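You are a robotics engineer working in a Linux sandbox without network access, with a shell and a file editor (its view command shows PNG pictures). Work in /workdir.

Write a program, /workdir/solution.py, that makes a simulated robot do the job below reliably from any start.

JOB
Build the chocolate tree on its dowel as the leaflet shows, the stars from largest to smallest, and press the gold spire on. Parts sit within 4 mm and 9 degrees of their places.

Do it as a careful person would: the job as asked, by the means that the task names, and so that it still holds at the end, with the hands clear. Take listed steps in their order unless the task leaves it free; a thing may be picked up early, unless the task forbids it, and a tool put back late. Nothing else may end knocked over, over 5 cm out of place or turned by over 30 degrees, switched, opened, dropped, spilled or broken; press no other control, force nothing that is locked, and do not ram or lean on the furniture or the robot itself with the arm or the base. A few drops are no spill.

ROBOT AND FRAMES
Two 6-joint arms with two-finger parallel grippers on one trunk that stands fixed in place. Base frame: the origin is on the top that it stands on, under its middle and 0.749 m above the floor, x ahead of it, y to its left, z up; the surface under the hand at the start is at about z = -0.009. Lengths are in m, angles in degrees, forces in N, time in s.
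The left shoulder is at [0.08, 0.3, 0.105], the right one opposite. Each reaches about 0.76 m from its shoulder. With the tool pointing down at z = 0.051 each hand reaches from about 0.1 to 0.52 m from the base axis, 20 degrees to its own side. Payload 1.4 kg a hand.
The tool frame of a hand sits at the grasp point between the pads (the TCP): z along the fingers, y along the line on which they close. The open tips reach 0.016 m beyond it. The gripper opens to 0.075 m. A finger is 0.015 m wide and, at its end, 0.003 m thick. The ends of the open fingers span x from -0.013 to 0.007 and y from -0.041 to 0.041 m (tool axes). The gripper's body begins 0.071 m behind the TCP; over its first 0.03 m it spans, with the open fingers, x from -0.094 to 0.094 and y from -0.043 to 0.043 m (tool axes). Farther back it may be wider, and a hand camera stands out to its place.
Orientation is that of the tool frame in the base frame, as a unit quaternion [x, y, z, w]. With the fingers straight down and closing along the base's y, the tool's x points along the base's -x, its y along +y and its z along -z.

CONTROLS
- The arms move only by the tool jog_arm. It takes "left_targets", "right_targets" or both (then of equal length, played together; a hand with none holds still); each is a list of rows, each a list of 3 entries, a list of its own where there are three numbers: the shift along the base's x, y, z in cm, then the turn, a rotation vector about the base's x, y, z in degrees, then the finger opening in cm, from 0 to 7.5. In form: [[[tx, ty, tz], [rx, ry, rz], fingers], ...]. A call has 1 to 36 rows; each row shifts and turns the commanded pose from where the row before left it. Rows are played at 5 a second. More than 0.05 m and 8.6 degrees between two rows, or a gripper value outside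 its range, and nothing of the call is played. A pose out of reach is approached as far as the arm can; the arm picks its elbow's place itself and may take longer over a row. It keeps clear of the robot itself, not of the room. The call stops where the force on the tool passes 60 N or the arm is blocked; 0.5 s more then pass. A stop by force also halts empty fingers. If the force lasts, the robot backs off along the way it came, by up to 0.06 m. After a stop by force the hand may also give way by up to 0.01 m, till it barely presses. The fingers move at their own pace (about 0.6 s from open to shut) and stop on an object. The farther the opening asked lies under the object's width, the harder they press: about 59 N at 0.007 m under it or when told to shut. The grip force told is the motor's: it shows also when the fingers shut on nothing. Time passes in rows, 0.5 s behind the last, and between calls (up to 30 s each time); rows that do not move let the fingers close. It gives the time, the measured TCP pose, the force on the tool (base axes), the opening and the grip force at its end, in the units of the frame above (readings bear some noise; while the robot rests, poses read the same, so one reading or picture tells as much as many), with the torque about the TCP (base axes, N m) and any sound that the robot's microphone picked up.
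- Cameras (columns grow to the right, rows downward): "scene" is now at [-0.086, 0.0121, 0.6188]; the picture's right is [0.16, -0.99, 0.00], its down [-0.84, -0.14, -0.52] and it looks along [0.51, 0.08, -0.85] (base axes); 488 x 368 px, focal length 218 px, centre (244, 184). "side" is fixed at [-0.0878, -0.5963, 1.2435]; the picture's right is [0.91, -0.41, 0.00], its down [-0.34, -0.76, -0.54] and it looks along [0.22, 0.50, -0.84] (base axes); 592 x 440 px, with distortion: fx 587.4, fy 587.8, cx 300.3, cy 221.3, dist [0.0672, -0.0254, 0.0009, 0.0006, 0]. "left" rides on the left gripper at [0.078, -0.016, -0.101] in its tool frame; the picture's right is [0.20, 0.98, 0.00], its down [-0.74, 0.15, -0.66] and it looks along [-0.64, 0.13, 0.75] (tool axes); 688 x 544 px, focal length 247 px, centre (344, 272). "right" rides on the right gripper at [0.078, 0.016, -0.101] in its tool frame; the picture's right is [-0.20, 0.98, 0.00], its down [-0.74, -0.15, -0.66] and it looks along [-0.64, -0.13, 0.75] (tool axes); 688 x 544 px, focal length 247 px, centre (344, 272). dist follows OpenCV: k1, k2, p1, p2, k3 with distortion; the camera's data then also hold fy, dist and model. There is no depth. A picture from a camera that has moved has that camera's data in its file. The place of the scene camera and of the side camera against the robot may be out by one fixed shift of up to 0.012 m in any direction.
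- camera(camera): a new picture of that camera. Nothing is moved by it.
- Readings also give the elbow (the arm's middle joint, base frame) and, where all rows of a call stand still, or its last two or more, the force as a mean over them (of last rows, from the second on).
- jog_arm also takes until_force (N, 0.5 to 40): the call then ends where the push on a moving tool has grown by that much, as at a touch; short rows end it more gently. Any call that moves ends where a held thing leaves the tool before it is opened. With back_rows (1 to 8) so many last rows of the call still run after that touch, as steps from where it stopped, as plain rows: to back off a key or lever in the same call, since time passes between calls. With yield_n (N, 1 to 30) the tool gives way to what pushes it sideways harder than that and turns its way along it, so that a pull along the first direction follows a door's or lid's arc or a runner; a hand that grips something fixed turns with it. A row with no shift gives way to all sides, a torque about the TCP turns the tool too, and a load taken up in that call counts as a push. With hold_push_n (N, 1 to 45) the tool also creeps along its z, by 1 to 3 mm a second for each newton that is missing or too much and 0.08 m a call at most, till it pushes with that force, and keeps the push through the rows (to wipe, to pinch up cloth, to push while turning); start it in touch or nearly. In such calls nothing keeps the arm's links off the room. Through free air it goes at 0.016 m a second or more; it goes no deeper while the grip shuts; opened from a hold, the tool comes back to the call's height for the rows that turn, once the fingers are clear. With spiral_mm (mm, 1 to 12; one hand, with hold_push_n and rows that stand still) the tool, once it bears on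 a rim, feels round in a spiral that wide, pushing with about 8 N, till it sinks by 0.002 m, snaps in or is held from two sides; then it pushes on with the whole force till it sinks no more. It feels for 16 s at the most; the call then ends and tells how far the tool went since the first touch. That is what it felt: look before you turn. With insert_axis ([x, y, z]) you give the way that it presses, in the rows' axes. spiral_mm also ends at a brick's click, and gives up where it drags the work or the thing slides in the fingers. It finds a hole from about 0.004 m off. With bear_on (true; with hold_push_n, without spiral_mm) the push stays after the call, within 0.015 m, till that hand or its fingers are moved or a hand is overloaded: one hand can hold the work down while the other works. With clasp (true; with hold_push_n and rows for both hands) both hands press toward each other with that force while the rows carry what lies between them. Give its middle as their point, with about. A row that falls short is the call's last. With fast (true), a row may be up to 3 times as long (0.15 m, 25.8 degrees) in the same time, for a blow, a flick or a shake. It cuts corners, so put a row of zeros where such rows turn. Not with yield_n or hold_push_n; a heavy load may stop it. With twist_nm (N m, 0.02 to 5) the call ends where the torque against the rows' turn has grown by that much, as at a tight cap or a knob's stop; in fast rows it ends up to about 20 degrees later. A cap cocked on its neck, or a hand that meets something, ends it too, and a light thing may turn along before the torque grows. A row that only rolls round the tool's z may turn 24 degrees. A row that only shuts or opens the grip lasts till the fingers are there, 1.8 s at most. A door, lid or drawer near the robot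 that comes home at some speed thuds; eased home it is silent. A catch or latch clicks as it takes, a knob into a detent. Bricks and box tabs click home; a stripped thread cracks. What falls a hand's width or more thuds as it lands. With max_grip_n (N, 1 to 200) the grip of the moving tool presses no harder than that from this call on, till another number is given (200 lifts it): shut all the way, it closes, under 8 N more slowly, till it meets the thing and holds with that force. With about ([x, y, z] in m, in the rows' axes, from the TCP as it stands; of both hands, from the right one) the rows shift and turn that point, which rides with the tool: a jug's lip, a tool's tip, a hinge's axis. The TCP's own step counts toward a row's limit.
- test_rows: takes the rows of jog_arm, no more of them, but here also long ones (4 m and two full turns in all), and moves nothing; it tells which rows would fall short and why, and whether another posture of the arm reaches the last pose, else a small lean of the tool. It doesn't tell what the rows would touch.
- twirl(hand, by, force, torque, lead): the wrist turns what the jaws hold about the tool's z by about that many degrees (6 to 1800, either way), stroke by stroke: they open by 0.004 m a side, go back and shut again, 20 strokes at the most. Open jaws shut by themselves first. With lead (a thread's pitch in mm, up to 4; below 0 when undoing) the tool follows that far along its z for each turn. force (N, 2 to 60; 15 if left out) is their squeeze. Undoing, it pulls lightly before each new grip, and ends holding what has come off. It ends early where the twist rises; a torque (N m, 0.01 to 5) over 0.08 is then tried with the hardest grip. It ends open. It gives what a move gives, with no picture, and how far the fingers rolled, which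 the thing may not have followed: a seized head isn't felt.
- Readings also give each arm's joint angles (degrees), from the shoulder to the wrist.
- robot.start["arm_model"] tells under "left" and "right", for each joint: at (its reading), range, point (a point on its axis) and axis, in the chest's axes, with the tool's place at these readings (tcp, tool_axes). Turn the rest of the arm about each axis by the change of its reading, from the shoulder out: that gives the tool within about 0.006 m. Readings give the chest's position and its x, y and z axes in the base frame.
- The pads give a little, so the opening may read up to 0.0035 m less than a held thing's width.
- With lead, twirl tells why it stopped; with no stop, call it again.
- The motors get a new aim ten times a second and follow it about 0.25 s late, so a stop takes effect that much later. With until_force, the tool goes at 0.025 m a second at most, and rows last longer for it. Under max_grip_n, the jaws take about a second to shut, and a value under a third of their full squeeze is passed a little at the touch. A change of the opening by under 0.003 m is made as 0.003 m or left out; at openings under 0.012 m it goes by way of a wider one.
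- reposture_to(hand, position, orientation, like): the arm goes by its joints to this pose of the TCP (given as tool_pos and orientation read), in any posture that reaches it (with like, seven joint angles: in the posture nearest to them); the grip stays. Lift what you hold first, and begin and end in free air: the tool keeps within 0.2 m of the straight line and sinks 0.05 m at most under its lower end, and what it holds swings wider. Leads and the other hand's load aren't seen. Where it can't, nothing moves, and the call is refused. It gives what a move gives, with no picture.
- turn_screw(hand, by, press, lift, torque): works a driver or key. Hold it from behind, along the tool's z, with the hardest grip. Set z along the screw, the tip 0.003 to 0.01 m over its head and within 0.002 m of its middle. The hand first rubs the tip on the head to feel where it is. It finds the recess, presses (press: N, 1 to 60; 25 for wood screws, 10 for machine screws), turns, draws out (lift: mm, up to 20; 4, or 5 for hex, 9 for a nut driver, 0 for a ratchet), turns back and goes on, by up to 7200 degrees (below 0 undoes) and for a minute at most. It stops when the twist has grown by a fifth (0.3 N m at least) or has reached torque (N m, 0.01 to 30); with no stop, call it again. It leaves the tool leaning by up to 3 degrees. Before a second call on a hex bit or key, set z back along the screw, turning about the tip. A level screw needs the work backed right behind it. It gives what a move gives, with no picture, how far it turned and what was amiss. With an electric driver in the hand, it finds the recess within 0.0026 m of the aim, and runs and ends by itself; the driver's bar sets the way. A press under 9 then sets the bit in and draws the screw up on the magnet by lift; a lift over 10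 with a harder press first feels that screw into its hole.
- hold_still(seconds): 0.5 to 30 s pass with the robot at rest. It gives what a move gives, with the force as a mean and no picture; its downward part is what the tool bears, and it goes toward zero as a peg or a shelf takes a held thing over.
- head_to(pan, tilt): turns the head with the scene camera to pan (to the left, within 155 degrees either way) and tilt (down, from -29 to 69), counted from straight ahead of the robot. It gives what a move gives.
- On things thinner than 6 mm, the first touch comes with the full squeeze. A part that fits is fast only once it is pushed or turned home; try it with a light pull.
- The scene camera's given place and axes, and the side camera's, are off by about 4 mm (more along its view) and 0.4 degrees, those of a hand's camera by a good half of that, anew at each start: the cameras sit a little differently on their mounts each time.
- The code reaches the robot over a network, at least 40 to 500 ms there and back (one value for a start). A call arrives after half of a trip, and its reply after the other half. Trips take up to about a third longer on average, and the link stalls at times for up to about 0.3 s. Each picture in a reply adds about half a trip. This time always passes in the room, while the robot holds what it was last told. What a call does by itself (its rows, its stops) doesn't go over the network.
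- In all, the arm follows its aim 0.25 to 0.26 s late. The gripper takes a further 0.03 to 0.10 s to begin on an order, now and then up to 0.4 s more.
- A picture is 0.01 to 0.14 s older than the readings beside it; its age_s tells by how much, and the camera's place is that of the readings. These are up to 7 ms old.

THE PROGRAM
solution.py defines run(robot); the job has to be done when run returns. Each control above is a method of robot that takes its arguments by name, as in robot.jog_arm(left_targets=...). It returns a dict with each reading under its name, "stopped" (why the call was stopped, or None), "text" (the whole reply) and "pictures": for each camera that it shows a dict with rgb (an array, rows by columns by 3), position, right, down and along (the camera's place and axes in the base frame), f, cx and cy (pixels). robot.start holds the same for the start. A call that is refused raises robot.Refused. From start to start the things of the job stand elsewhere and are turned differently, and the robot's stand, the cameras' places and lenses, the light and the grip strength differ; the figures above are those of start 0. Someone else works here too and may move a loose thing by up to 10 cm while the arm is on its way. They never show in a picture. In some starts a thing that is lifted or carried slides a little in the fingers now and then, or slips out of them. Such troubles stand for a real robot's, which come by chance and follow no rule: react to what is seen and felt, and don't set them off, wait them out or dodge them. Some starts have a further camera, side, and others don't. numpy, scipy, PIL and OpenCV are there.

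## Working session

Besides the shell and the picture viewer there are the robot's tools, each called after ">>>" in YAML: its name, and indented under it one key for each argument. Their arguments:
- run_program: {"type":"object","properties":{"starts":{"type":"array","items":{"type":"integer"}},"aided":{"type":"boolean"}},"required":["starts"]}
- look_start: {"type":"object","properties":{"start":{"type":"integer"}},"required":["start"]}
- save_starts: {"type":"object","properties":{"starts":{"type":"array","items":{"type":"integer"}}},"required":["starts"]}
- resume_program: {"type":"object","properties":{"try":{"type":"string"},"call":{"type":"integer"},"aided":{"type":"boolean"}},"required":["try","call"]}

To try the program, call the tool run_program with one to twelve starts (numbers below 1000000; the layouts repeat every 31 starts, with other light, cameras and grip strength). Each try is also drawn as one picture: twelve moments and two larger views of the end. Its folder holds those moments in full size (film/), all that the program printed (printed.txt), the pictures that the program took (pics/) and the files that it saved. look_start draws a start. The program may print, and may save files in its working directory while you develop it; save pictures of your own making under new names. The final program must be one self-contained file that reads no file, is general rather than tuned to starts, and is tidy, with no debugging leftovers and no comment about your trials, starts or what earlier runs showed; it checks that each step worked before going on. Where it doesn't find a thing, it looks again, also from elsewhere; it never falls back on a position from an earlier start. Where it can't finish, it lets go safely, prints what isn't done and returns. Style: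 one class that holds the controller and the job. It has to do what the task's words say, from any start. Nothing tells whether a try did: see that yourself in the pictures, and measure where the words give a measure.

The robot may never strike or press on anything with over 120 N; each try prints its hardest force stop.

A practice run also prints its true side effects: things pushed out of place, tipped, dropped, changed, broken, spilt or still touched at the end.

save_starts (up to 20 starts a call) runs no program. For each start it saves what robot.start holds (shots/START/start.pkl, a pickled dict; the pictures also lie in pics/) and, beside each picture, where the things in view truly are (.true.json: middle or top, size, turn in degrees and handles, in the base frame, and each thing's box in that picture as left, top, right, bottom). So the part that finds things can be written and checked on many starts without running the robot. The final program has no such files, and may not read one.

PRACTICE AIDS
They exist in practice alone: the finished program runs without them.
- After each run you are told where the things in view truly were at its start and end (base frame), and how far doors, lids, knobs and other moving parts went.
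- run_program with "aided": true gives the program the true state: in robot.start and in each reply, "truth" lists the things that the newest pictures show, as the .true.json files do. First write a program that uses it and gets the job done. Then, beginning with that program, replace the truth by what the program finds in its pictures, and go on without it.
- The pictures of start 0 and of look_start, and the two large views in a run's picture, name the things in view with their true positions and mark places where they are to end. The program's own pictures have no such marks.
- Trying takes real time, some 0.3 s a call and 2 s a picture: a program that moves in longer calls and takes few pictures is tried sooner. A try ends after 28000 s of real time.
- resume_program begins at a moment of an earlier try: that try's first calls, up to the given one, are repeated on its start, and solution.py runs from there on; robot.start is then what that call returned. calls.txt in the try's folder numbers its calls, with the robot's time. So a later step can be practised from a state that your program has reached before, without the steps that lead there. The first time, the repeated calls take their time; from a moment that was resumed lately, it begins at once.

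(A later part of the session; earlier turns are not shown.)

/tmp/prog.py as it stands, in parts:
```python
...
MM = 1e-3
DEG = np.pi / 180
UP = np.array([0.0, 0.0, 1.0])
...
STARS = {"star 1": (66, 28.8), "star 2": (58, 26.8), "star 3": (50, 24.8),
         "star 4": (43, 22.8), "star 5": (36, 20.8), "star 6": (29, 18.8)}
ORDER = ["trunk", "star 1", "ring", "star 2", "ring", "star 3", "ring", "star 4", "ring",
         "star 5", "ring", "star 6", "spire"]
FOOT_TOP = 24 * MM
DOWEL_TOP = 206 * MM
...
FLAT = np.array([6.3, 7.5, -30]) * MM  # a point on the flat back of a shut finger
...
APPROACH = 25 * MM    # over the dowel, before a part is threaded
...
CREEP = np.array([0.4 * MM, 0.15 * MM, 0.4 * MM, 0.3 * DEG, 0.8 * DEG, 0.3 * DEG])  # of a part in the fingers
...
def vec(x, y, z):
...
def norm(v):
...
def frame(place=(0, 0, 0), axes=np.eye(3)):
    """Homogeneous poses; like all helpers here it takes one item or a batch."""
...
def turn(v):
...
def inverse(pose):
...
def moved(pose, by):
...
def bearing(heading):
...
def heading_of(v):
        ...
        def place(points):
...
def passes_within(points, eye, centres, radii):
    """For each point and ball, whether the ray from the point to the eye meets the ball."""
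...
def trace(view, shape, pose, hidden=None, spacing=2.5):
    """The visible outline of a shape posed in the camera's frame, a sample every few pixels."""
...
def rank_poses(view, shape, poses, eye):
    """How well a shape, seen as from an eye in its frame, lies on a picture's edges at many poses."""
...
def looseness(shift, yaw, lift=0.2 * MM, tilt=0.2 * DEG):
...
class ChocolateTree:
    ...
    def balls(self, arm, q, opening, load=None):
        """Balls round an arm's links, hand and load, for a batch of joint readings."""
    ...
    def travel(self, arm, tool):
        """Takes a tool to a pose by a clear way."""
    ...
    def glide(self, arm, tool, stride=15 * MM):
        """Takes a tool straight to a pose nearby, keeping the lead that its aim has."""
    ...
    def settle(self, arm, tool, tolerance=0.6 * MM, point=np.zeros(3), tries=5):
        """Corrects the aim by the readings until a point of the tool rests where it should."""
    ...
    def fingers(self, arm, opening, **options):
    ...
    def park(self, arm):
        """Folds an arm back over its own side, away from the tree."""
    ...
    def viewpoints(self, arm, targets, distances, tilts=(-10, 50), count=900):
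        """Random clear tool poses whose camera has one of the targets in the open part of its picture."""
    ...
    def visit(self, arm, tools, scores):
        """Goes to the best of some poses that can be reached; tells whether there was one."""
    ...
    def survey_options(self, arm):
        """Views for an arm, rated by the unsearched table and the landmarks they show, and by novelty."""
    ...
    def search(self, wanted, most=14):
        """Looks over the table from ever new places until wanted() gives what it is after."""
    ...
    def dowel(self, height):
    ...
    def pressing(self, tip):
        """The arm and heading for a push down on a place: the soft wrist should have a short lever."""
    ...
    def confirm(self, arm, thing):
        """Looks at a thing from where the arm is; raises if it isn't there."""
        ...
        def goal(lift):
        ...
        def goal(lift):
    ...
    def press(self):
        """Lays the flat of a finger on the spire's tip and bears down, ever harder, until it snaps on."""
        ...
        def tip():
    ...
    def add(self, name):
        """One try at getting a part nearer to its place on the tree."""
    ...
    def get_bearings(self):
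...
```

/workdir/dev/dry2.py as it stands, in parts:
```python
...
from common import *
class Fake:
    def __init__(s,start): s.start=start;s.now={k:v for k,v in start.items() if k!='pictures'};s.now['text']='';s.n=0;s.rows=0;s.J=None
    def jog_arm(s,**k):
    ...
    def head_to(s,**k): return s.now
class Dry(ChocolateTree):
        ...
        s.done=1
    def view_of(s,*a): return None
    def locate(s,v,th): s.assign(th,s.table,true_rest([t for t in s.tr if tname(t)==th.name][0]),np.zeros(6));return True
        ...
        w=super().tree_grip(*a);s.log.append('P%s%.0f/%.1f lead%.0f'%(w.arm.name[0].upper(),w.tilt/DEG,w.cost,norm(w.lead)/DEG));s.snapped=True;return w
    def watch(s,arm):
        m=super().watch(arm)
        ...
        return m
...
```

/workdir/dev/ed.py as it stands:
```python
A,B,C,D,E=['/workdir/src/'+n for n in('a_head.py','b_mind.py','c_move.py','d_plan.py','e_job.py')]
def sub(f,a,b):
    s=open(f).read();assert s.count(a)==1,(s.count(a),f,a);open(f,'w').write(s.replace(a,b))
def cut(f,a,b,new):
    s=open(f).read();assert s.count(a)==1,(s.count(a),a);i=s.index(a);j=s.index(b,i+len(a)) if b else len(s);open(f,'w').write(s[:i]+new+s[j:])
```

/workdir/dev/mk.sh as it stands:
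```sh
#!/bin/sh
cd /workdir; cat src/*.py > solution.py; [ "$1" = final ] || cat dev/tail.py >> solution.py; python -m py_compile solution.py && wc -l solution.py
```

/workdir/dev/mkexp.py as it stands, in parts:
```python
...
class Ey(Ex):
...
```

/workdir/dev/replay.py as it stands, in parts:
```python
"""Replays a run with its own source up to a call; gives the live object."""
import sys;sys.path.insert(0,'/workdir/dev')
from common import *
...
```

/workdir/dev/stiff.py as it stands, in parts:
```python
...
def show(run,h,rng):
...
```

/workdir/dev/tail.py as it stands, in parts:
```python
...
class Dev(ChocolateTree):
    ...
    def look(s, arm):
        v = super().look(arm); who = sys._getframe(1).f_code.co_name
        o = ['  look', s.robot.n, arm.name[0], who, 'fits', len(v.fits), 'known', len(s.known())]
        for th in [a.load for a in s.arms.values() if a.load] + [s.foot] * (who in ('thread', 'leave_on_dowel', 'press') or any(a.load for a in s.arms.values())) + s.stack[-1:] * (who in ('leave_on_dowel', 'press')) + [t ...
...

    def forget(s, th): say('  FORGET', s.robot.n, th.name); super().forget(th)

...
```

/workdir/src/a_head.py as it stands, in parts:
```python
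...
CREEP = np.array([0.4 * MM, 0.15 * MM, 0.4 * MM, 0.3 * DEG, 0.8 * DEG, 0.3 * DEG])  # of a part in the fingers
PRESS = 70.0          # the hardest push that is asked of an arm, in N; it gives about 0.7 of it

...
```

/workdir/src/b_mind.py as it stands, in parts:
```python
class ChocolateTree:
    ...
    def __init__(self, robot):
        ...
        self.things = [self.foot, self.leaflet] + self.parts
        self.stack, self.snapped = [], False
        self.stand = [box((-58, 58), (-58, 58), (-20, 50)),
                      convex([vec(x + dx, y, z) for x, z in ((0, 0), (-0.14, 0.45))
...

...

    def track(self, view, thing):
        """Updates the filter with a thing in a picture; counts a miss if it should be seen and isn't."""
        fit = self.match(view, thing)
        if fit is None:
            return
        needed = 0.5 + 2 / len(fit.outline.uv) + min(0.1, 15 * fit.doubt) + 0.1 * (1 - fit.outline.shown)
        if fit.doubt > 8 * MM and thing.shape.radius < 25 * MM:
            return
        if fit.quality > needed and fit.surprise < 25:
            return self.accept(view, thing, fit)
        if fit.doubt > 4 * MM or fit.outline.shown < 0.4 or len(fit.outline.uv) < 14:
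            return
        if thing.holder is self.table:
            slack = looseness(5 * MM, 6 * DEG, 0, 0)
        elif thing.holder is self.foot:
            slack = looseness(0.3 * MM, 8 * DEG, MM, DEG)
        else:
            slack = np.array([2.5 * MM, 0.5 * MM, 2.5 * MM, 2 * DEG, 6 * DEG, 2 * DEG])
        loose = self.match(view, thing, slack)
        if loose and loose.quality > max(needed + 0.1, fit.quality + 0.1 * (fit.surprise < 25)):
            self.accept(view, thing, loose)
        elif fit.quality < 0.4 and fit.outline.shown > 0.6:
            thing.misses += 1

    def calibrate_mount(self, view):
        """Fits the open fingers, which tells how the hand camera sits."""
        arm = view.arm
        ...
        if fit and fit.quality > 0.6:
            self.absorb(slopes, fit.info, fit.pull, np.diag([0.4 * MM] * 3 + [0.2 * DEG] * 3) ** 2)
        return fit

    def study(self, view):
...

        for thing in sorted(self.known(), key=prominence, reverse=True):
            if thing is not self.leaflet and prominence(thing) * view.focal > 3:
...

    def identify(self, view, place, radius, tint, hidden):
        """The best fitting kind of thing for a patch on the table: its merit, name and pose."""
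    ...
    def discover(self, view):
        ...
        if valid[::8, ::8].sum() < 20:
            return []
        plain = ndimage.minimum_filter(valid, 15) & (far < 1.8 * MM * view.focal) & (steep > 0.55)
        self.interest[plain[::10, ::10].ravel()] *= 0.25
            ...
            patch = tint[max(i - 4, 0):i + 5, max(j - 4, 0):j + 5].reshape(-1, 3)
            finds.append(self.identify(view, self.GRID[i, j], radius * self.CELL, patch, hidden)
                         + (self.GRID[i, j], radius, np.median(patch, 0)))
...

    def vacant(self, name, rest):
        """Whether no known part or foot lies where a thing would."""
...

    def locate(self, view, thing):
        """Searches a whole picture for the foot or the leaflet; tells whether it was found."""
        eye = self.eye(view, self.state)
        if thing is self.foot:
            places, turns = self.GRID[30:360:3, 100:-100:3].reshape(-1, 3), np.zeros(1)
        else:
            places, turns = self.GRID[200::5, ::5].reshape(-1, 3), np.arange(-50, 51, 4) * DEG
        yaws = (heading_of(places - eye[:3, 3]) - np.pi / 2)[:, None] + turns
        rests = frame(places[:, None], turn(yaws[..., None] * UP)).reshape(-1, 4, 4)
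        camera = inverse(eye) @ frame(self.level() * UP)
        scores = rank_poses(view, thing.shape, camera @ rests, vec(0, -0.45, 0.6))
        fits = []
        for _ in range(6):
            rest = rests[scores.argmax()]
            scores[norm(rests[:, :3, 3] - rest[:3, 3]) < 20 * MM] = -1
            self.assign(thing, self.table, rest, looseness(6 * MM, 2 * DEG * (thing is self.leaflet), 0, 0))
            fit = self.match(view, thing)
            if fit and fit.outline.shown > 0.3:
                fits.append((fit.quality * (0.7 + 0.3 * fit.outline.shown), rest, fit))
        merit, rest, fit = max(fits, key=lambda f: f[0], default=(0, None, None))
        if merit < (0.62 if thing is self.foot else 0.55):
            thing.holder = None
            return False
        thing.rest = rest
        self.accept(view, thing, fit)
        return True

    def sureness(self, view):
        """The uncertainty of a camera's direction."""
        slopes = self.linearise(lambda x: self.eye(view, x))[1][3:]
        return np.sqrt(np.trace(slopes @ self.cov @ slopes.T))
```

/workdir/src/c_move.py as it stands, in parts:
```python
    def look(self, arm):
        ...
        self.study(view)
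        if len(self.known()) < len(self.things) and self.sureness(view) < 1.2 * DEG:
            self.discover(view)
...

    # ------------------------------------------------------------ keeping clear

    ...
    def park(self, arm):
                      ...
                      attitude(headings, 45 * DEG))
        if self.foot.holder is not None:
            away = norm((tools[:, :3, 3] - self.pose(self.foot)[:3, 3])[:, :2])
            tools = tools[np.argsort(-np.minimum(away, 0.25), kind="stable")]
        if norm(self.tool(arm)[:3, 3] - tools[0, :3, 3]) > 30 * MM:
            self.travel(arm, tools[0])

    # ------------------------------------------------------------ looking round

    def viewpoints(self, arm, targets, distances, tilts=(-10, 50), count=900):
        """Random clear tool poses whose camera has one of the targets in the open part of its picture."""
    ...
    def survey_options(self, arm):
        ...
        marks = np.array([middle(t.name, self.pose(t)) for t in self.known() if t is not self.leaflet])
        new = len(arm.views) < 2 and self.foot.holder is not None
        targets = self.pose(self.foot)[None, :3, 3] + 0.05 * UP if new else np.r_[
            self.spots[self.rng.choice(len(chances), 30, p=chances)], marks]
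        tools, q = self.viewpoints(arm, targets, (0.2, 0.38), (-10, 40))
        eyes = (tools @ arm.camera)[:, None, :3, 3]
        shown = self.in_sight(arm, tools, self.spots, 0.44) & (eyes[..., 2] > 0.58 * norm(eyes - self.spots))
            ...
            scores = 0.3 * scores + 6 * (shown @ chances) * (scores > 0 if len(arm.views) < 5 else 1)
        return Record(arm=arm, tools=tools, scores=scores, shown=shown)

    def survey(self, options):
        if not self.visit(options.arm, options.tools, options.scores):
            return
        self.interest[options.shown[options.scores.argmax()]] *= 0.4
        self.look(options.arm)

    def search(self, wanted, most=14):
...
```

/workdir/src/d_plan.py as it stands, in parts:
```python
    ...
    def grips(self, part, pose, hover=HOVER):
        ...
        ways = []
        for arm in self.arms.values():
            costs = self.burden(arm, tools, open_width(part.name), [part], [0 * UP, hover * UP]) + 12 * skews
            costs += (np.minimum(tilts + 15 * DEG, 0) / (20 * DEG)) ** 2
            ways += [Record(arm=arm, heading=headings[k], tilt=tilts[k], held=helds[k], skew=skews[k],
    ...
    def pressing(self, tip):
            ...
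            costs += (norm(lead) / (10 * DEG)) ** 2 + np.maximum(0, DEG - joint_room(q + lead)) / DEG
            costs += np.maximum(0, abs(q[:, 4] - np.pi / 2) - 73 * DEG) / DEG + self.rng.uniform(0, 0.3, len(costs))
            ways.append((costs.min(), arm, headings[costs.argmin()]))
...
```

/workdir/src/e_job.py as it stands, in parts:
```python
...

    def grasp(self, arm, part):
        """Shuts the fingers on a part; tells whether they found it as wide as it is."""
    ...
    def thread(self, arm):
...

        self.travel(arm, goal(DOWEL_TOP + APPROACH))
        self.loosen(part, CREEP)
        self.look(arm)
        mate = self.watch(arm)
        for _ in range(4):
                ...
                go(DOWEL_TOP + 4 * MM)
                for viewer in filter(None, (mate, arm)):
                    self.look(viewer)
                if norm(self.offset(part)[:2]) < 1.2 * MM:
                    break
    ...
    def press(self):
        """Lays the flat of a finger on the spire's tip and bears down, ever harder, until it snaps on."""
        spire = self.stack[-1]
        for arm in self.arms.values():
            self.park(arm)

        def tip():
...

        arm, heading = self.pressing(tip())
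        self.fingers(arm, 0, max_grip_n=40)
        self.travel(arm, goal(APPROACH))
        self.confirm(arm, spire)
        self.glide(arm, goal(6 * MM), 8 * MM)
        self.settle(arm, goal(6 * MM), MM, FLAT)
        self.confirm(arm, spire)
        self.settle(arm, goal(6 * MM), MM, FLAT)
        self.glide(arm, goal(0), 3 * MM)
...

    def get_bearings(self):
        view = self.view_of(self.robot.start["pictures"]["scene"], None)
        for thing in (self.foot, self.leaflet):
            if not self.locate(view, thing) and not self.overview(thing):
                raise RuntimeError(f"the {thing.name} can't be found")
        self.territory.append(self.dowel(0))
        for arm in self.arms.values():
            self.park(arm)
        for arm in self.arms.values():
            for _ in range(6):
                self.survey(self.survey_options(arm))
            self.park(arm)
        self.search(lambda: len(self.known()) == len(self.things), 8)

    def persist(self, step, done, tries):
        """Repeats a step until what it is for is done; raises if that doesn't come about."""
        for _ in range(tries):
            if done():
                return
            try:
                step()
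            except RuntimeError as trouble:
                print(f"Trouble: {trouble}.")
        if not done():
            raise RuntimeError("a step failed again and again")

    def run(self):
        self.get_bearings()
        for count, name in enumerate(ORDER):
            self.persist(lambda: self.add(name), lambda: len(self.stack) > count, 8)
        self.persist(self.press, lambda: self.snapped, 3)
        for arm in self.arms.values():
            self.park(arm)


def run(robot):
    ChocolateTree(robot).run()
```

```bash
cd /workdir; cat > /tmp/e1.py <<'EOF'
import sys; sys.path.insert(0,'/workdir/dev')
from ed import *
# --- perception
cut(B,'    def track(self','    def calibrate_mount','''    def track(self, view, thing):
        """Updates the filter with a thing in a picture, or counts a miss; gives the share that should show."""
        fit = self.match(view, thing)
        if fit is None or fit.doubt > 8 * MM and thing.shape.radius < 25 * MM:
            return 0
        shown = fit.outline.shown
        needed = 0.5 + 2 / len(fit.outline.uv) + min(0.1, 15 * fit.doubt) + 0.1 * (1 - shown)
        if fit.quality > needed and fit.surprise < 25:
            self.accept(view, thing, fit)
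        elif fit.doubt < 4 * MM and shown > 0.4 and len(fit.outline.uv) > 13:
            loose = self.match(view, thing, self.leeway(thing))
            if loose and loose.quality > max(needed + 0.1, fit.quality + 0.1 * (fit.surprise < 25)):
                self.accept(view, thing, loose)
            elif fit.quality < 0.4 and shown > 0.6:
                thing.misses += 1
        return shown

    def leeway(self, thing):
        """How far a thing may have shifted unnoticed: on the table, on the dowel or in the fingers."""
        if thing.holder is self.table:
            return looseness(5 * MM, 6 * DEG, 0, 0)
        if thing.holder is self.foot:
            return looseness(0.3 * MM, 8 * DEG, MM, DEG)
        return np.array([2.5 * MM, 0.5 * MM, 2.5 * MM, 2 * DEG, 6 * DEG, 2 * DEG])

''')
sub(B,'''np.diag([0.4 * MM] * 3 + [0.2 * DEG] * 3) ** 2)
        return fit
''','''np.diag([0.4 * MM] * 3 + [0.2 * DEG] * 3) ** 2)
''')
cut(B,'        for thing in sorted(self.known(), key=prominence','    def forget(','''        order = sorted(self.known(), key=prominence, reverse=True)
        if not self.calibrated(view.arm):
            order.sort(key=lambda thing: thing is not self.foot)
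        for thing in order:
            if thing is not self.leaflet and prominence(thing) * view.focal > 3:
                self.track(view, thing)
        for part in self.parts:
            if part.holder is self.table and part.misses > min(part.sightings - 1, 1):
                self.forget(part)
        if any(id(part) in view.fits for part in self.stack):
            self.foot.misses = 0

    def suspect(self, place, reach):
        """Draws the search to the table round a place."""
        away = norm((self.spots - place)[:, :2])
        self.interest = np.maximum(self.interest, np.exp(-(away / reach) ** 2))

''')
cut(B,'    def forget(','    def identify','''    def forget(self, part):
        """Gives a part up as lost, to be looked for around its last place first."""
        self.interest = np.maximum(self.interest, self.prospect * 0.05)
        self.suspect(self.pose(part)[:3, 3], 0.13)
        part.holder, part.sightings = None, 0

''')
sub(B,'''            return []
''','''            return
''')
cut(B,'            finds.append(self.identify','    def vacant','''            finds.append(self.identify(view, self.GRID[i, j], radius * self.CELL, patch, hidden))
        for merit, name, rest in sorted(finds, key=lambda find: -find[0]):
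            part = next((t for t in self.parts if t.name == name and t.holder is None), None)
            if merit < 0.35 or part is None or not self.vacant(name, rest):
                continue
            self.assign(part, self.table, rest, looseness(6 * MM, 8 * DEG * (name in STARS or name == "spire")))
            fit = self.match(view, part)
            if merit > 0.5 and fit and fit.quality > 0.55:
                self.accept(view, part, fit)
                self.territory.append(rest[:3, 3])
            else:
                part.holder = None
                self.suspect(rest[:3, 3], 0.03)

''')
cut(B,'    def locate(self',None,'''    def locate(self, view, thing):
        """Searches a whole picture for the foot or the leaflet; if that fails, all stays as it was."""
        eye, old = self.eye(view, self.state), self.held_pose(thing)
        before = self.state.copy(), self.cov.copy(), dict(vars(thing))
        if thing is self.foot:
            places, turns = self.GRID[30:360:3, 100:-100:3].reshape(-1, 3), np.zeros(1)
            sigmas = looseness(6 * MM, 12 * DEG * (len(self.stack) > 1), 0, 0)
        else:
            places, turns = self.GRID[200::5, ::5].reshape(-1, 3), np.arange(-50, 51, 4) * DEG
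            sigmas = looseness(6 * MM, 2 * DEG, 0, 0)
        yaws = (heading_of(places - eye[:3, 3]) - np.pi / 2)[:, None] + turns
        rests = frame(places[:, None], turn(yaws[..., None] * UP)).reshape(-1, 4, 4)
        camera = inverse(eye) @ frame(self.level() * UP)
        scores = rank_poses(view, thing.shape, camera @ rests, vec(0, -0.45, 0.6))
        if thing.holder is not None:
            scores -= 0.2 * (norm(rests[:, :3, 3] - old[:3, 3]) > 0.14)
            rests[:, :3, :3] = old[:3, :3]
        fits = []
        for _ in range(8):
            rest = rests[scores.argmax()]
            scores[norm(rests[:, :3, 3] - rest[:3, 3]) < 20 * MM] = -1
            self.assign(thing, self.table, rest, sigmas)
            fit = self.match(view, thing)
            if fit and fit.outline.shown > 0.3:
                fits.append((fit.quality * (0.7 + 0.3 * fit.outline.shown), rest, fit))
        merit, rest, fit = max(fits, key=lambda f: f[0], default=(0, None, None))
        if merit > (0.62 if thing is self.foot else 0.55):
            thing.rest = rest
            self.accept(view, thing, fit)
        else:
            self.state, self.cov, fields = before
            vars(thing).update(fields)

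    def calibrated(self, arm, limit=0.7 * DEG):
        """Whether the direction of a hand camera is known to within a limit."""
        slopes = self.linearise(lambda x: self.eye(Record(arm=arm), x))[1][3:]
        return np.trace(slopes @ self.cov @ slopes.T) < limit ** 2
''')
cut(C,'        if len(self.known()) < len(self.things) and self.sureness','    # ------------------------------------------------------------ keeping clear','''        if self.foot.misses:
            self.glance(self.foot)
        if len(self.known()) < len(self.things) and self.calibrated(arm, 1.2 * DEG):
            self.discover(view)
        return view

    def glance(self, thing):
        """Looks for the foot or the leaflet with the head camera; tells whether it is seen."""
        view = self.view_of(self.robot.camera(camera="scene")["pictures"]["scene"], None)
        shown = 1 if thing.holder is None else self.track(view, thing)
        if id(thing) not in view.fits and (shown > 0.5 or thing.misses):
            self.locate(view, thing)
        self.head = view.pose[:3, 3]
        return id(thing) in view.fits

    def overview(self, thing):
        """Turns the head until the foot or the leaflet is seen."""
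        for pan, tilt in ((0, 52), (25, 42), (-25, 50), (10, 62), (45, 50), (0, 58)):
            if self.glance(thing):
                return
            self.note(self.robot.head_to(pan=pan, tilt=tilt))
        raise RuntimeError(f"the {thing.name} can't be found")

''')
sub(B,'''        self.stack, self.snapped = [], False
''','''        self.stack, self.snapped, self.head = [], False, None
''')
sub(C,'''        new = len(arm.views) < 2 and self.foot.holder is not None
        targets = self.pose(self.foot)[None, :3, 3] + 0.05 * UP if new else np.r_[
            self.spots[self.rng.choice(len(chances), 30, p=chances)], marks]
        tools, q = self.viewpoints(arm, targets, (0.2, 0.38), (-10, 40))
''','''        targets = np.r_[self.spots[self.rng.choice(len(chances), 30, p=chances)], marks]
        tools, q = self.viewpoints(arm, targets if len(arm.views) > 1 else self.dowel(0.05)[None], (0.2, 0.38))
''')
sub(C,'distances, tilts=(-10, 50), count=900','distances, tilts=(-10, 40), count=900')
sub(C,'''        return Record(arm=arm, tools=tools, scores=scores, shown=shown)

    def survey(self, options):
        if not self.visit(options.arm, options.tools, options.scores):
            return
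        self.interest[options.shown[options.scores.argmax()]] *= 0.4
        self.look(options.arm)
''','''        if len(arm.views) < 5:
            rim = self.dowel(FOOT_TOP) + self.foot.shape.radius * bearing(np.arange(8) * np.pi / 4)
            centres, radii = self.balls(arm, q, arm.opening)
            scores = scores * [0.3 ** passes_within(rim, self.head, c, radii).any(1).sum() for c in centres]
        return Record(arm=arm, tools=tools, scores=scores, shown=shown)

    def survey(self, options):
        """Takes a view. An arm that isn't calibrated yet goes by the foot, so that must not have been moved."""
        arm = options.arm
        if self.visit(arm, options.tools, options.scores):
            if self.calibrated(arm) or self.glance(self.foot) or len(arm.views) >= 5:
                self.interest[options.shown[options.scores.argmax()]] *= 0.4
                self.look(arm)
''')
sub(C,'''        if self.foot.holder is not None:
            away = norm((tools[:, :3, 3] - self.pose(self.foot)[:3, 3])[:, :2])
            tools = tools[np.argsort(-np.minimum(away, 0.25), kind="stable")]
        if norm(self.tool(arm)[:3, 3] - tools[0, :3, 3]) > 30 * MM:
            self.travel(arm, tools[0])
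''','''        tool = tools[np.minimum(norm((tools[:, :3, 3] - self.dowel(0))[:, :2]), 0.25).argmax()]
        if norm(self.tool(arm)[:3, 3] - tool[:3, 3]) > 30 * MM:
            self.travel(arm, tool)
''')
sub(D,'73 * DEG','77 * DEG')
sub(A,'PRESS = 70.0 ','PRESS = 76.0 ')
# --- job
sub(E,'''    def grasp(self''','''    def confirm_tree(self, planned, *viewers):
        """Looks at the tree; raises if it isn't seen on the place that was planned with."""
        views = [self.look(arm) for arm in viewers if arm]
        if not any(id(thing) in view.fits for view in views for thing in [self.foot] + self.stack):
            self.foot.misses += 1
        if self.foot.misses or norm(self.dowel(0) - planned) > 15 * MM:
            raise RuntimeError("the tree isn't where it was")

    def grasp(self''')
sub(E,'''        self.travel(arm, goal(DOWEL_TOP + APPROACH))
        self.loosen(part, CREEP)
        self.look(arm)
''','''        planned = self.dowel(0)
        self.travel(arm, goal(DOWEL_TOP + APPROACH))
        self.loosen(part, CREEP)
        self.confirm_tree(planned, arm)
''')
sub(E,'''                for viewer in filter(None, (mate, arm)):
                    self.look(viewer)
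''','''                self.confirm_tree(planned, mate, arm)
''')
sub(E,'''        arm, heading = self.pressing(tip())
''','''        planned, (arm, heading) = self.dowel(0), self.pressing(tip())
''')
sub(E,'''        self.confirm(arm, spire)
        self.glide(arm, goal(6 * MM), 8 * MM)
        self.settle(arm, goal(6 * MM), MM, FLAT)
        self.confirm(arm, spire)
''','''        self.confirm_tree(planned, arm)
        self.glide(arm, goal(6 * MM), 8 * MM)
        self.settle(arm, goal(6 * MM), MM, FLAT)
        self.look(arm)
''')
cut(E,'    def get_bearings',None,'''    def get_bearings(self):
        """Finds the foot, calibrates both arms on it, and finds the parts."""
        self.overview(self.leaflet)
        self.overview(self.foot)
        self.territory.append(self.dowel(0))
        self.park_both()
        for arm in self.arms.values():
            for _ in range(10):
                if len(arm.views) < 6:
                    self.survey(self.survey_options(arm))
            self.park(arm)
        self.search(lambda: len(self.known()) == len(self.things), 8)

    def attempt(self, step, *arguments):
        """Does a step; tells whether it went without trouble."""
        try:
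            step(*arguments)
            return True
        except (RuntimeError, self.robot.Refused) as trouble:
            print(f"Trouble: {trouble}.")
            return False

    def advance(self):
        """One try at the next step of the job."""
        if self.foot.misses:
            self.park_both()
            self.overview(self.foot)
        if len(self.stack) < len(ORDER):
            self.add(ORDER[len(self.stack)])
        else:
            self.press()

    def done(self):
        return len(self.stack) == len(ORDER) and self.snapped

    def finish(self):
        """Lays down what is still held, clears the hands and tells what is left to do."""
        for arm in self.arms.values():
            for _ in range(3):
                if arm.load is not None:
                    self.attempt(self.put_down, arm)
            if len(arm.views):
                self.attempt(self.park, arm)
        if len(self.stack) < len(ORDER):
            print("Not done: these parts aren't on the tree:", ", ".join(ORDER[len(self.stack):]))
        elif not self.snapped:
            print("Not done: the spire is on the dowel, but hasn't snapped home.")

    def run(self):
        if any(self.attempt(self.get_bearings) for _ in range(3)):
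            tries = 0
            while not self.done() and tries < 10:
                height = len(self.stack)
                self.attempt(self.advance)
                tries = 0 if len(self.stack) > height else tries + 1
        self.finish()


def run(robot):
    ChocolateTree(robot).run()
''')
s=open(E).read()
s=s.replace('''            for arm in self.arms.values():
                self.park(arm)
            way = self.plan''','''            self.park_both()
            way = self.plan''').replace('''        spire = self.stack[-1]
        for arm in self.arms.values():
            self.park(arm)
''','''        spire = self.stack[-1]
        self.park_both()
''')
open(E,'w').write(s)
sub(C,'''    # ------------------------------------------------------------ looking round
''','''    def park_both(self):
        for arm in self.arms.values():
            self.park(arm)

    # ------------------------------------------------------------ looking round
''')
T='/workdir/dev/tail.py'
sub(T,"v = super().look(arm); who = sys._getframe(1).f_code.co_name","v = super().look(arm); who = sys._getframe(1).f_code.co_name\n        if who in ('confirm_tree', '<listcomp>'): who = sys._getframe(2).f_code.co_name")
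sub(T,'''    def forget(s, th)''','''    def glance(s, th):
        p = s.held_pose(th)[:2, 3]; r = super().glance(th); say('  glance', s.robot.n, th.name, r, (s.held_pose(th)[:2, 3] - p) * 1e3); return r

    def forget(s, th)''')
EOF
python /tmp/e1.py; sed -i "s/def view_of(s,\*a): return None/def glance(s,th): s.head=np.array([-.086,.012,.62]);return th.holder is not None or s.locate(None,th)/; /def tree_grip/,+1d; s/    def watch(s,arm):/    def press(s): super().press() ;s.snapped=True\n    def watch(s,arm):/; s/^class Fake:/class Fake:\n    class Refused(Exception): pass/; s/s.now\['text'\]=''/s.now['text']='';s.now['stopped']=None/" dev/dry2.py; cd dev; python dry2.py 3 15; cd ..; dev/mk.sh
```

```text
1857 solution.pyTraceback (most recent call last):
  File "/workdir/dev/dry2.py", line 43, in <module>
    try: J.run()
         ~~~~~^^
  File "/tmp/prog.py", line 1752, in run
    while not self.done() and tries < 10:
              ~~~~~~~~~^^
TypeError: 'int' object is not callable
```

```bash
cd /workdir; sed -i 's/s\.done/s.shown_all/g; s/J\.done/J.shown_all/g' dev/dry2.py dev/dry3.py; cat > /tmp/e1.py <<'EOF'
import sys; sys.path.insert(0,'/workdir/dev')
from ed import *
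sub(E,'''        planned = self.dowel(0)
        self.travel(arm, goal(DOWEL_TOP + APPROACH))
''','''        planned, self.snapped = self.dowel(0), False
        self.travel(arm, goal(DOWEL_TOP + APPROACH))
''')
EOF
python /tmp/e1.py; cd dev; python dry2.py 3 15; cd ..; dev/mk.sh
```

```text
3 15 stack 13 11s plan 2s calls 376 rows 2660 pics 119 trL50/3 s1R35/0 riL50/1 s2R35/0 riL45/0 s3R35/0 riR35/0 s4R35/0 riR35/0 s5L40/0 riR35/0 s6R35/0 spR10/2
15 15 stack 13 14s plan 5s calls 392 rows 2880 pics 124 trL50/2 s1R35/0 riR30/2 s2R35/0 riR40/0 s3L40/0 riL35/0 s4L35/0 riL35/0 s5L40/0 riL40/0 s6R0/5> s6L35/0 spR-25/2
1857 solution.py
```

>>> run_program:
  starts: [13,0,1,2,5,6]
  aided: true

```text
start 13: the program ran to its end; ended at 912 s after 509 calls; force stops 0; side effects: tr trunk broken; picture: runs/018_start13/film.png
truly, at the start (base frame, m): marble tree foot middle [0.241, -0.069, 0.097], turned 78.0 degrees; chocolate trunk middle [0.497, 0.083, 0.007], turned -71.0 degrees; chocolate star middle [0.472, -0.451, 0.0], turned 24.0 degrees; white chocolate ring middle [0.279, 0.063, 0.001], turned -168.0 degrees; chocolate star middle [0.403, 0.223, 0.0], turned 171.0 degrees; white chocolate ring middle [0.247, -0.351, 0.001], turned -2.0 degrees; chocolate star middle [0.184, 0.22, 0.0], turned 97.0 degrees; white chocolate ring middle [0.332, -0.225, 0.001], turned -7.0 degrees; chocolate star middle [0.478, -0.058, 0.0], turned -11.0 degrees; white chocolate ring middle [0.424, -0.31, 0.001], turned 7.0 degrees; chocolate star middle [0.404, 0.351, 0.0], turned -21.0 degrees; white chocolate ring middle [0.41, 0.034, 0.001], turned 51.0 degrees; chocolate star middle [0.477, -0.154, 0.0], turned 73.0 degrees; gold spire middle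 [0.361, 0.113, 0.007], turned -143.0 degrees; chocolate tree leaflet middle [0.657, 0.238, 0.126], turned -92.0 degrees
truly, at the end (base frame, m): marble tree foot middle [0.241, -0.069, 0.097], turned 78.0 degrees; chocolate trunk middle [0.497, 0.085, 0.007], turned -70.0 degrees; chocolate star middle [0.472, -0.451, 0.0], turned 24.0 degrees; white chocolate ring middle [0.279, 0.063, 0.001], turned -168.0 degrees; chocolate star middle [0.403, 0.223, 0.0], turned 171.0 degrees; white chocolate ring middle [0.247, -0.351, 0.001], turned -2.0 degrees; chocolate star middle [0.184, 0.22, 0.0], turned 97.0 degrees; white chocolate ring middle [0.332, -0.225, 0.001], turned -7.0 degrees; chocolate star middle [0.478, -0.058, 0.0], turned -11.0 degrees; white chocolate ring middle [0.424, -0.31, 0.001], turned 7.0 degrees; chocolate star middle [0.404, 0.351, 0.0], turned -21.0 degrees; white chocolate ring middle [0.41, 0.034, 0.001], turned 51.0 degrees; chocolate star middle [0.477, -0.154, 0.0], turned 73.0 degrees; gold spire middle [0.361, 0.113, 0.007], turned -143.0 degrees
Trouble: the grip on the trunk went wrong.
Trouble: the trunk isn't where it was.
Trouble: the trunk can't be found.
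Trouble: the trunk can't be found.
Trouble: the trunk can't be found.
Trouble: the trunk can't be found.
Trouble: the trunk can't be found.
Trouble: the trunk can't be found.
Trouble: the trunk can't be found.
Trouble: the trunk isn't where it was.
Not done: these parts aren't on the tree: trunk, star 1, ring, star 2, ring, star 3, ring, star 4, ring, star 5, ring, star 6, spire
stack 0 snapped False calls 509 pics 128 clock 912.4 cpu 123

start 0: the program ran to its end; ended at 826 s after 485 calls; force stops 0; side effects: tr trunk broken; picture: runs/018_start0/film.png
truly, at the start (base frame, m): marble tree foot middle [0.32, 0.118, 0.094], turned -64.0 degrees; chocolate trunk middle [0.288, -0.029, 0.004], turned -113.0 degrees; chocolate star middle [0.533, -0.142, -0.003], turned -158.0 degrees; white chocolate ring middle [0.215, -0.08, -0.002], turned 97.0 degrees; chocolate star middle [0.374, 0.404, -0.003], turned -86.0 degrees; white chocolate ring middle [0.453, 0.098, -0.002], turned 10.0 degrees; chocolate star middle [0.21, 0.465, -0.003], turned 109.0 degrees; white chocolate ring middle [0.416, -0.136, -0.002], turned 171.0 degrees; chocolate star middle [0.222, -0.166, -0.003], turned 36.0 degrees; white chocolate ring middle [0.372, -0.263, -0.002], turned 44.0 degrees; chocolate star middle [0.087, 0.161, -0.003], turned -155.0 degrees; white chocolate ring middle [0.39, 0.555, -0.002], turned -32.0 degrees; chocolate star middle [0.389, -0.344, -0.003], turned -57.0 degrees; gold spire middle [0.478, 0.166, 0.005], turned -25.0 degrees; chocolate tree leaflet middle [0.619, 0.388, 0.124], turned -86.0 degrees
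truly, at the end (base frame, m): marble tree foot middle [0.32, 0.118, 0.094], turned -64.0 degrees; chocolate trunk middle [0.287, -0.03, 0.004], turned -113.0 degrees; chocolate star middle [0.533, -0.142, -0.003], turned -158.0 degrees; white chocolate ring middle [0.215, -0.08, -0.002], turned 97.0 degrees; chocolate star middle [0.374, 0.404, -0.003], turned -86.0 degrees; white chocolate ring middle [0.453, 0.098, -0.002], turned 10.0 degrees; chocolate star middle [0.21, 0.465, -0.003], turned 109.0 degrees; white chocolate ring middle [0.416, -0.136, -0.002], turned 171.0 degrees; chocolate star middle [0.222, -0.166, -0.003], turned 36.0 degrees; white chocolate ring middle [0.372, -0.263, -0.002], turned 44.0 degrees; chocolate star middle [0.087, 0.161, -0.003], turned -155.0 degrees; white chocolate ring middle [0.39, 0.555, -0.002], turned -32.0 degrees; chocolate star middle [0.389, -0.344, -0.003], turned -57.0 degrees; gold spire middle [0.478, 0.166, 0.005], turned -25.0 degrees; chocolate tree leaflet middle [0.619, 0.388, 0.124], turned -86.0 degrees
Trouble: the grip on the trunk went wrong.
Trouble: the trunk isn't where it was.
Trouble: the trunk can't be found.
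Trouble: the trunk can't be found.
Trouble: the trunk can't be found.
Trouble: the trunk can't be found.
Trouble: the trunk isn't where it was.
Trouble: the trunk can't be found.
Trouble: the trunk can't be found.
Trouble: the trunk isn't where it was.
Not done: these parts aren't on the tree: trunk, star 1, ring, star 2, ring, star 3, ring, star 4, ring, star 5, ring, star 6, spire
stack 0 snapped False calls 485 pics 128 clock 826.3 cpu 112

start 1: the program ran to its end; ended at 971 s after 795 calls; force stops 0; side effects: none; picture: runs/018_start1/film.png
truly, at the start (base frame, m): marble tree foot middle [0.288, -0.028, 0.095], turned 142.0 degrees; chocolate trunk middle [0.342, 0.177, 0.005], turned 67.0 degrees; chocolate star middle [0.184, -0.213, -0.002], turned -170.0 degrees; white chocolate ring middle [0.357, 0.417, -0.001], turned -143.0 degrees; chocolate star middle [0.445, 0.235, -0.002], turned -143.0 degrees; white chocolate ring middle [0.469, 0.002, -0.001], turned 42.0 degrees; chocolate star middle [0.548, 0.442, -0.002], turned -107.0 degrees; white chocolate ring middle [0.417, 0.064, -0.001], turned -44.0 degrees; chocolate star middle [0.235, 0.227, -0.002], turned -160.0 degrees; white chocolate ring middle [0.477, -0.174, -0.001], turned -168.0 degrees; chocolate star middle [0.661, 0.231, -0.002], turned 167.0 degrees; white chocolate ring middle [0.612, 0.138, -0.001], turned 148.0 degrees; chocolate star middle [0.038, 0.102, -0.002], turned -180.0 degrees; gold spire middle [0.09, -0.055, 0.006], turned 70.0 degrees; chocolate tree leaflet middle [0.76, 0.088, 0.125], turned -134.0 degrees
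truly, at the end (base frame, m): marble tree foot middle [0.289, -0.028, 0.095], turned 142.0 degrees; chocolate trunk middle [0.289, -0.028, 0.029], turned 85.0 degrees; chocolate star middle [0.288, -0.028, 0.048], turned -140.0 degrees; white chocolate ring middle [0.289, -0.028, 0.165], turned 143.0 degrees; chocolate star middle [0.288, -0.029, 0.074], turned 130.0 degrees; white chocolate ring middle [0.288, -0.028, 0.087], turned 22.0 degrees; chocolate star middle [0.288, -0.028, 0.1], turned 161.0 degrees; white chocolate ring middle [0.289, -0.029, 0.061], turned -65.0 degrees; chocolate star middle [0.288, -0.028, 0.126], turned -170.0 degrees; white chocolate ring middle [0.289, -0.028, 0.113], turned -134.0 degrees; chocolate star middle [0.288, -0.029, 0.152], turned 101.0 degrees; white chocolate ring middle [0.289, -0.029, 0.139], turned 114.0 degrees; chocolate star middle [0.289, -0.029, 0.178], turned -111.0 degrees; gold spire middle [0.289, -0.028, 0.219], turned 168.0 degrees
stack 13 snapped True calls 795 pics 148 clock 970.6 cpu 54

start 2: the program ran to its end; ended at 1143 s after 762 calls; force stops 0; side effects: none; picture: runs/018_start2/film.png
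truly, at the start (base frame, m): marble tree foot middle [0.343, 0.17, 0.098], turned -82.0 degrees; chocolate trunk middle [0.532, 0.109, 0.008], turned 160.0 degrees; chocolate star middle [0.553, -0.166, 0.001], turned 32.0 degrees; white chocolate ring middle [0.166, 0.076, 0.002], turned -118.0 degrees; chocolate star middle [0.395, 0.363, 0.001], turned 116.0 degrees; white chocolate ring middle [0.615, 0.032, 0.002], turned -136.0 degrees; chocolate star middle [0.181, 0.477, 0.001], turned 144.0 degrees; white chocolate ring middle [0.378, -0.114, 0.002], turned 166.0 degrees; chocolate star middle [0.386, -0.001, 0.001], turned -86.0 degrees; white chocolate ring middle [0.28, 0.034, 0.002], turned -115.0 degrees; chocolate star middle [0.445, 0.539, 0.001], turned -170.0 degrees; white chocolate ring middle [0.202, 0.197, 0.002], turned -179.0 degrees; chocolate star middle [0.284, -0.276, 0.001], turned 164.0 degrees; gold spire middle [0.468, 0.103, 0.008], turned -83.0 degrees; chocolate tree leaflet middle [0.626, 0.412, 0.127], turned -88.0 degrees
truly, at the end (base frame, m): marble tree foot middle [0.335, 0.171, 0.098], turned -82.0 degrees; chocolate trunk middle [0.335, 0.171, 0.032], turned -173.0 degrees; chocolate star middle [0.335, 0.171, 0.051], turned 91.0 degrees; white chocolate ring middle [0.335, 0.171, 0.115], turned -103.0 degrees; chocolate star middle [0.335, 0.171, 0.077], turned 60.0 degrees; white chocolate ring middle [0.335, 0.171, 0.167], turned -116.0 degrees; chocolate star middle [0.335, 0.171, 0.102], turned 31.0 degrees; white chocolate ring middle [0.335, 0.171, 0.141], turned -164.0 degrees; chocolate star middle [0.335, 0.171, 0.128], turned -120.0 degrees; white chocolate ring middle [0.336, 0.171, 0.089], turned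 -85.0 degrees; chocolate star middle [0.334, 0.171, 0.154], turned 150.0 degrees; white chocolate ring middle [0.335, 0.171, 0.064], turned -163.0 degrees; chocolate star middle [0.335, 0.171, 0.18], turned 180.0 degrees; gold spire middle [0.335, 0.171, 0.221], turned -131.0 degrees; chocolate tree leaflet middle [0.626, 0.412, 0.127], turned -88.0 degrees
stack 13 snapped True calls 762 pics 156 clock 1142.6 cpu 53

start 5: the program ran to its end; ended at 1091 s after 738 calls; force stops 0; side effects: none; picture: runs/018_start5/film.png
truly, at the start (base frame, m): marble tree foot middle [0.289, -0.058, 0.095], turned -90.0 degrees; chocolate trunk middle [0.184, 0.175, 0.005], turned 6.0 degrees; chocolate star middle [0.393, -0.367, -0.002], turned 27.0 degrees; white chocolate ring middle [0.341, 0.182, -0.001], turned -24.0 degrees; chocolate star middle [0.382, 0.087, -0.002], turned -4.0 degrees; white chocolate ring middle [0.434, -0.056, -0.001], turned -169.0 degrees; chocolate star middle [0.247, 0.318, -0.002], turned -166.0 degrees; white chocolate ring middle [0.41, -0.13, -0.001], turned 31.0 degrees; chocolate star middle [0.302, -0.214, -0.002], turned -96.0 degrees; white chocolate ring middle [0.487, -0.152, -0.001], turned -73.0 degrees; chocolate star middle [0.374, 0.268, -0.002], turned -172.0 degrees; white chocolate ring middle [0.264, 0.194, -0.001], turned 145.0 degrees; chocolate star middle [0.376, -0.531, -0.002], turned -17.0 degrees; gold spire middle [0.154, -0.227, 0.006], turned 40.0 degrees; chocolate tree leaflet middle [0.611, 0.209, 0.125], turned -92.0 degrees
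truly, at the end (base frame, m): marble tree foot middle [0.225, -0.034, 0.095], turned -90.0 degrees; chocolate trunk middle [0.225, -0.033, 0.029], turned 49.0 degrees; chocolate star middle [0.224, -0.034, 0.048], turned 89.0 degrees; chocolate star middle [0.225, -0.033, 0.074], turned -62.0 degrees; white chocolate ring middle [0.224, -0.034, 0.087], turned -138.0 degrees; chocolate star middle [0.224, -0.034, 0.1], turned 148.0 degrees; white chocolate ring middle [0.225, -0.033, 0.061], turned 76.0 degrees; chocolate star middle [0.225, -0.034, 0.126], turned -2.0 degrees; white chocolate ring middle [0.224, -0.034, 0.164], turned -12.0 degrees; chocolate star middle [0.225, -0.034, 0.151], turned 149.0 degrees; chocolate star middle [0.224, -0.034, 0.177], turned 59.0 degrees; gold spire middle [0.225, -0.034, 0.219], turned 122.0 degrees; chocolate tree leaflet middle [0.611, 0.209, 0.125], turned -92.0 degrees
Trouble: the tree isn't where it was.
stack 13 snapped True calls 738 pics 138 clock 1090.5 cpu 53

start 6: the program ran to its end; ended at 1028 s after 766 calls; force stops 0; side effects: none; picture: runs/018_start6/film.png
truly, at the start (base frame, m): marble tree foot middle [0.363, -0.026, 0.103], turned -80.0 degrees; chocolate trunk middle [0.211, 0.078, 0.013], turned -56.0 degrees; chocolate star middle [0.574, -0.191, 0.006], turned -9.0 degrees; white chocolate ring middle [0.134, -0.041, 0.007], turned -7.0 degrees; chocolate star middle [0.307, 0.197, 0.006], turned -90.0 degrees; white chocolate ring middle [0.184, 0.166, 0.007], turned 103.0 degrees; chocolate star middle [0.289, 0.357, 0.006], turned 39.0 degrees; white chocolate ring middle [0.239, -0.241, 0.007], turned 33.0 degrees; chocolate star middle [0.397, -0.178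, 0.006], turned -157.0 degrees; white chocolate ring middle [0.472, -0.33, 0.007], turned -97.0 degrees; chocolate star middle [0.413, 0.3, 0.006], turned -82.0 degrees; white chocolate ring middle [0.568, 0.023, 0.007], turned -143.0 degrees; chocolate star middle [0.279, -0.432, 0.006], turned 162.0 degrees; gold spire middle [0.478, 0.026, 0.013], turned -72.0 degrees; chocolate tree leaflet middle [0.563, 0.322, 0.132], turned -85.0 degrees
truly, at the end (base frame, m): marble tree foot middle [0.364, -0.026, 0.103], turned -80.0 degrees; chocolate trunk middle [0.364, -0.026, 0.037], turned -106.0 degrees; chocolate star middle [0.363, -0.026, 0.056], turned 10.0 degrees; white chocolate ring middle [0.364, -0.026, 0.095], turned 19.0 degrees; chocolate star middle [0.363, -0.026, 0.082], turned -140.0 degrees; white chocolate ring middle [0.364, -0.026, 0.147], turned 68.0 degrees; chocolate star middle [0.363, -0.025, 0.108], turned -50.0 degrees; white chocolate ring middle [0.364, -0.026, 0.121], turned 58.0 degrees; chocolate star middle [0.363, -0.026, 0.134], turned -79.0 degrees; white chocolate ring middle [0.364, -0.025, 0.173], turned -42.0 degrees; chocolate star middle [0.363, -0.025, 0.16], turned -110.0 degrees; white chocolate ring middle [0.363, -0.025, 0.069], turned -163.0 degrees; chocolate star middle [0.363, -0.026, 0.186], turned -140.0 degrees; gold spire middle [0.364, -0.026, 0.226], turned -96.0 degrees; chocolate tree leaflet middle [0.563, 0.322, 0.132], turned -85.0 degrees
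Trouble: the spire isn't where it was.
stack 13 snapped True calls 766 pics 143 clock 1028.2 cpu 51
```

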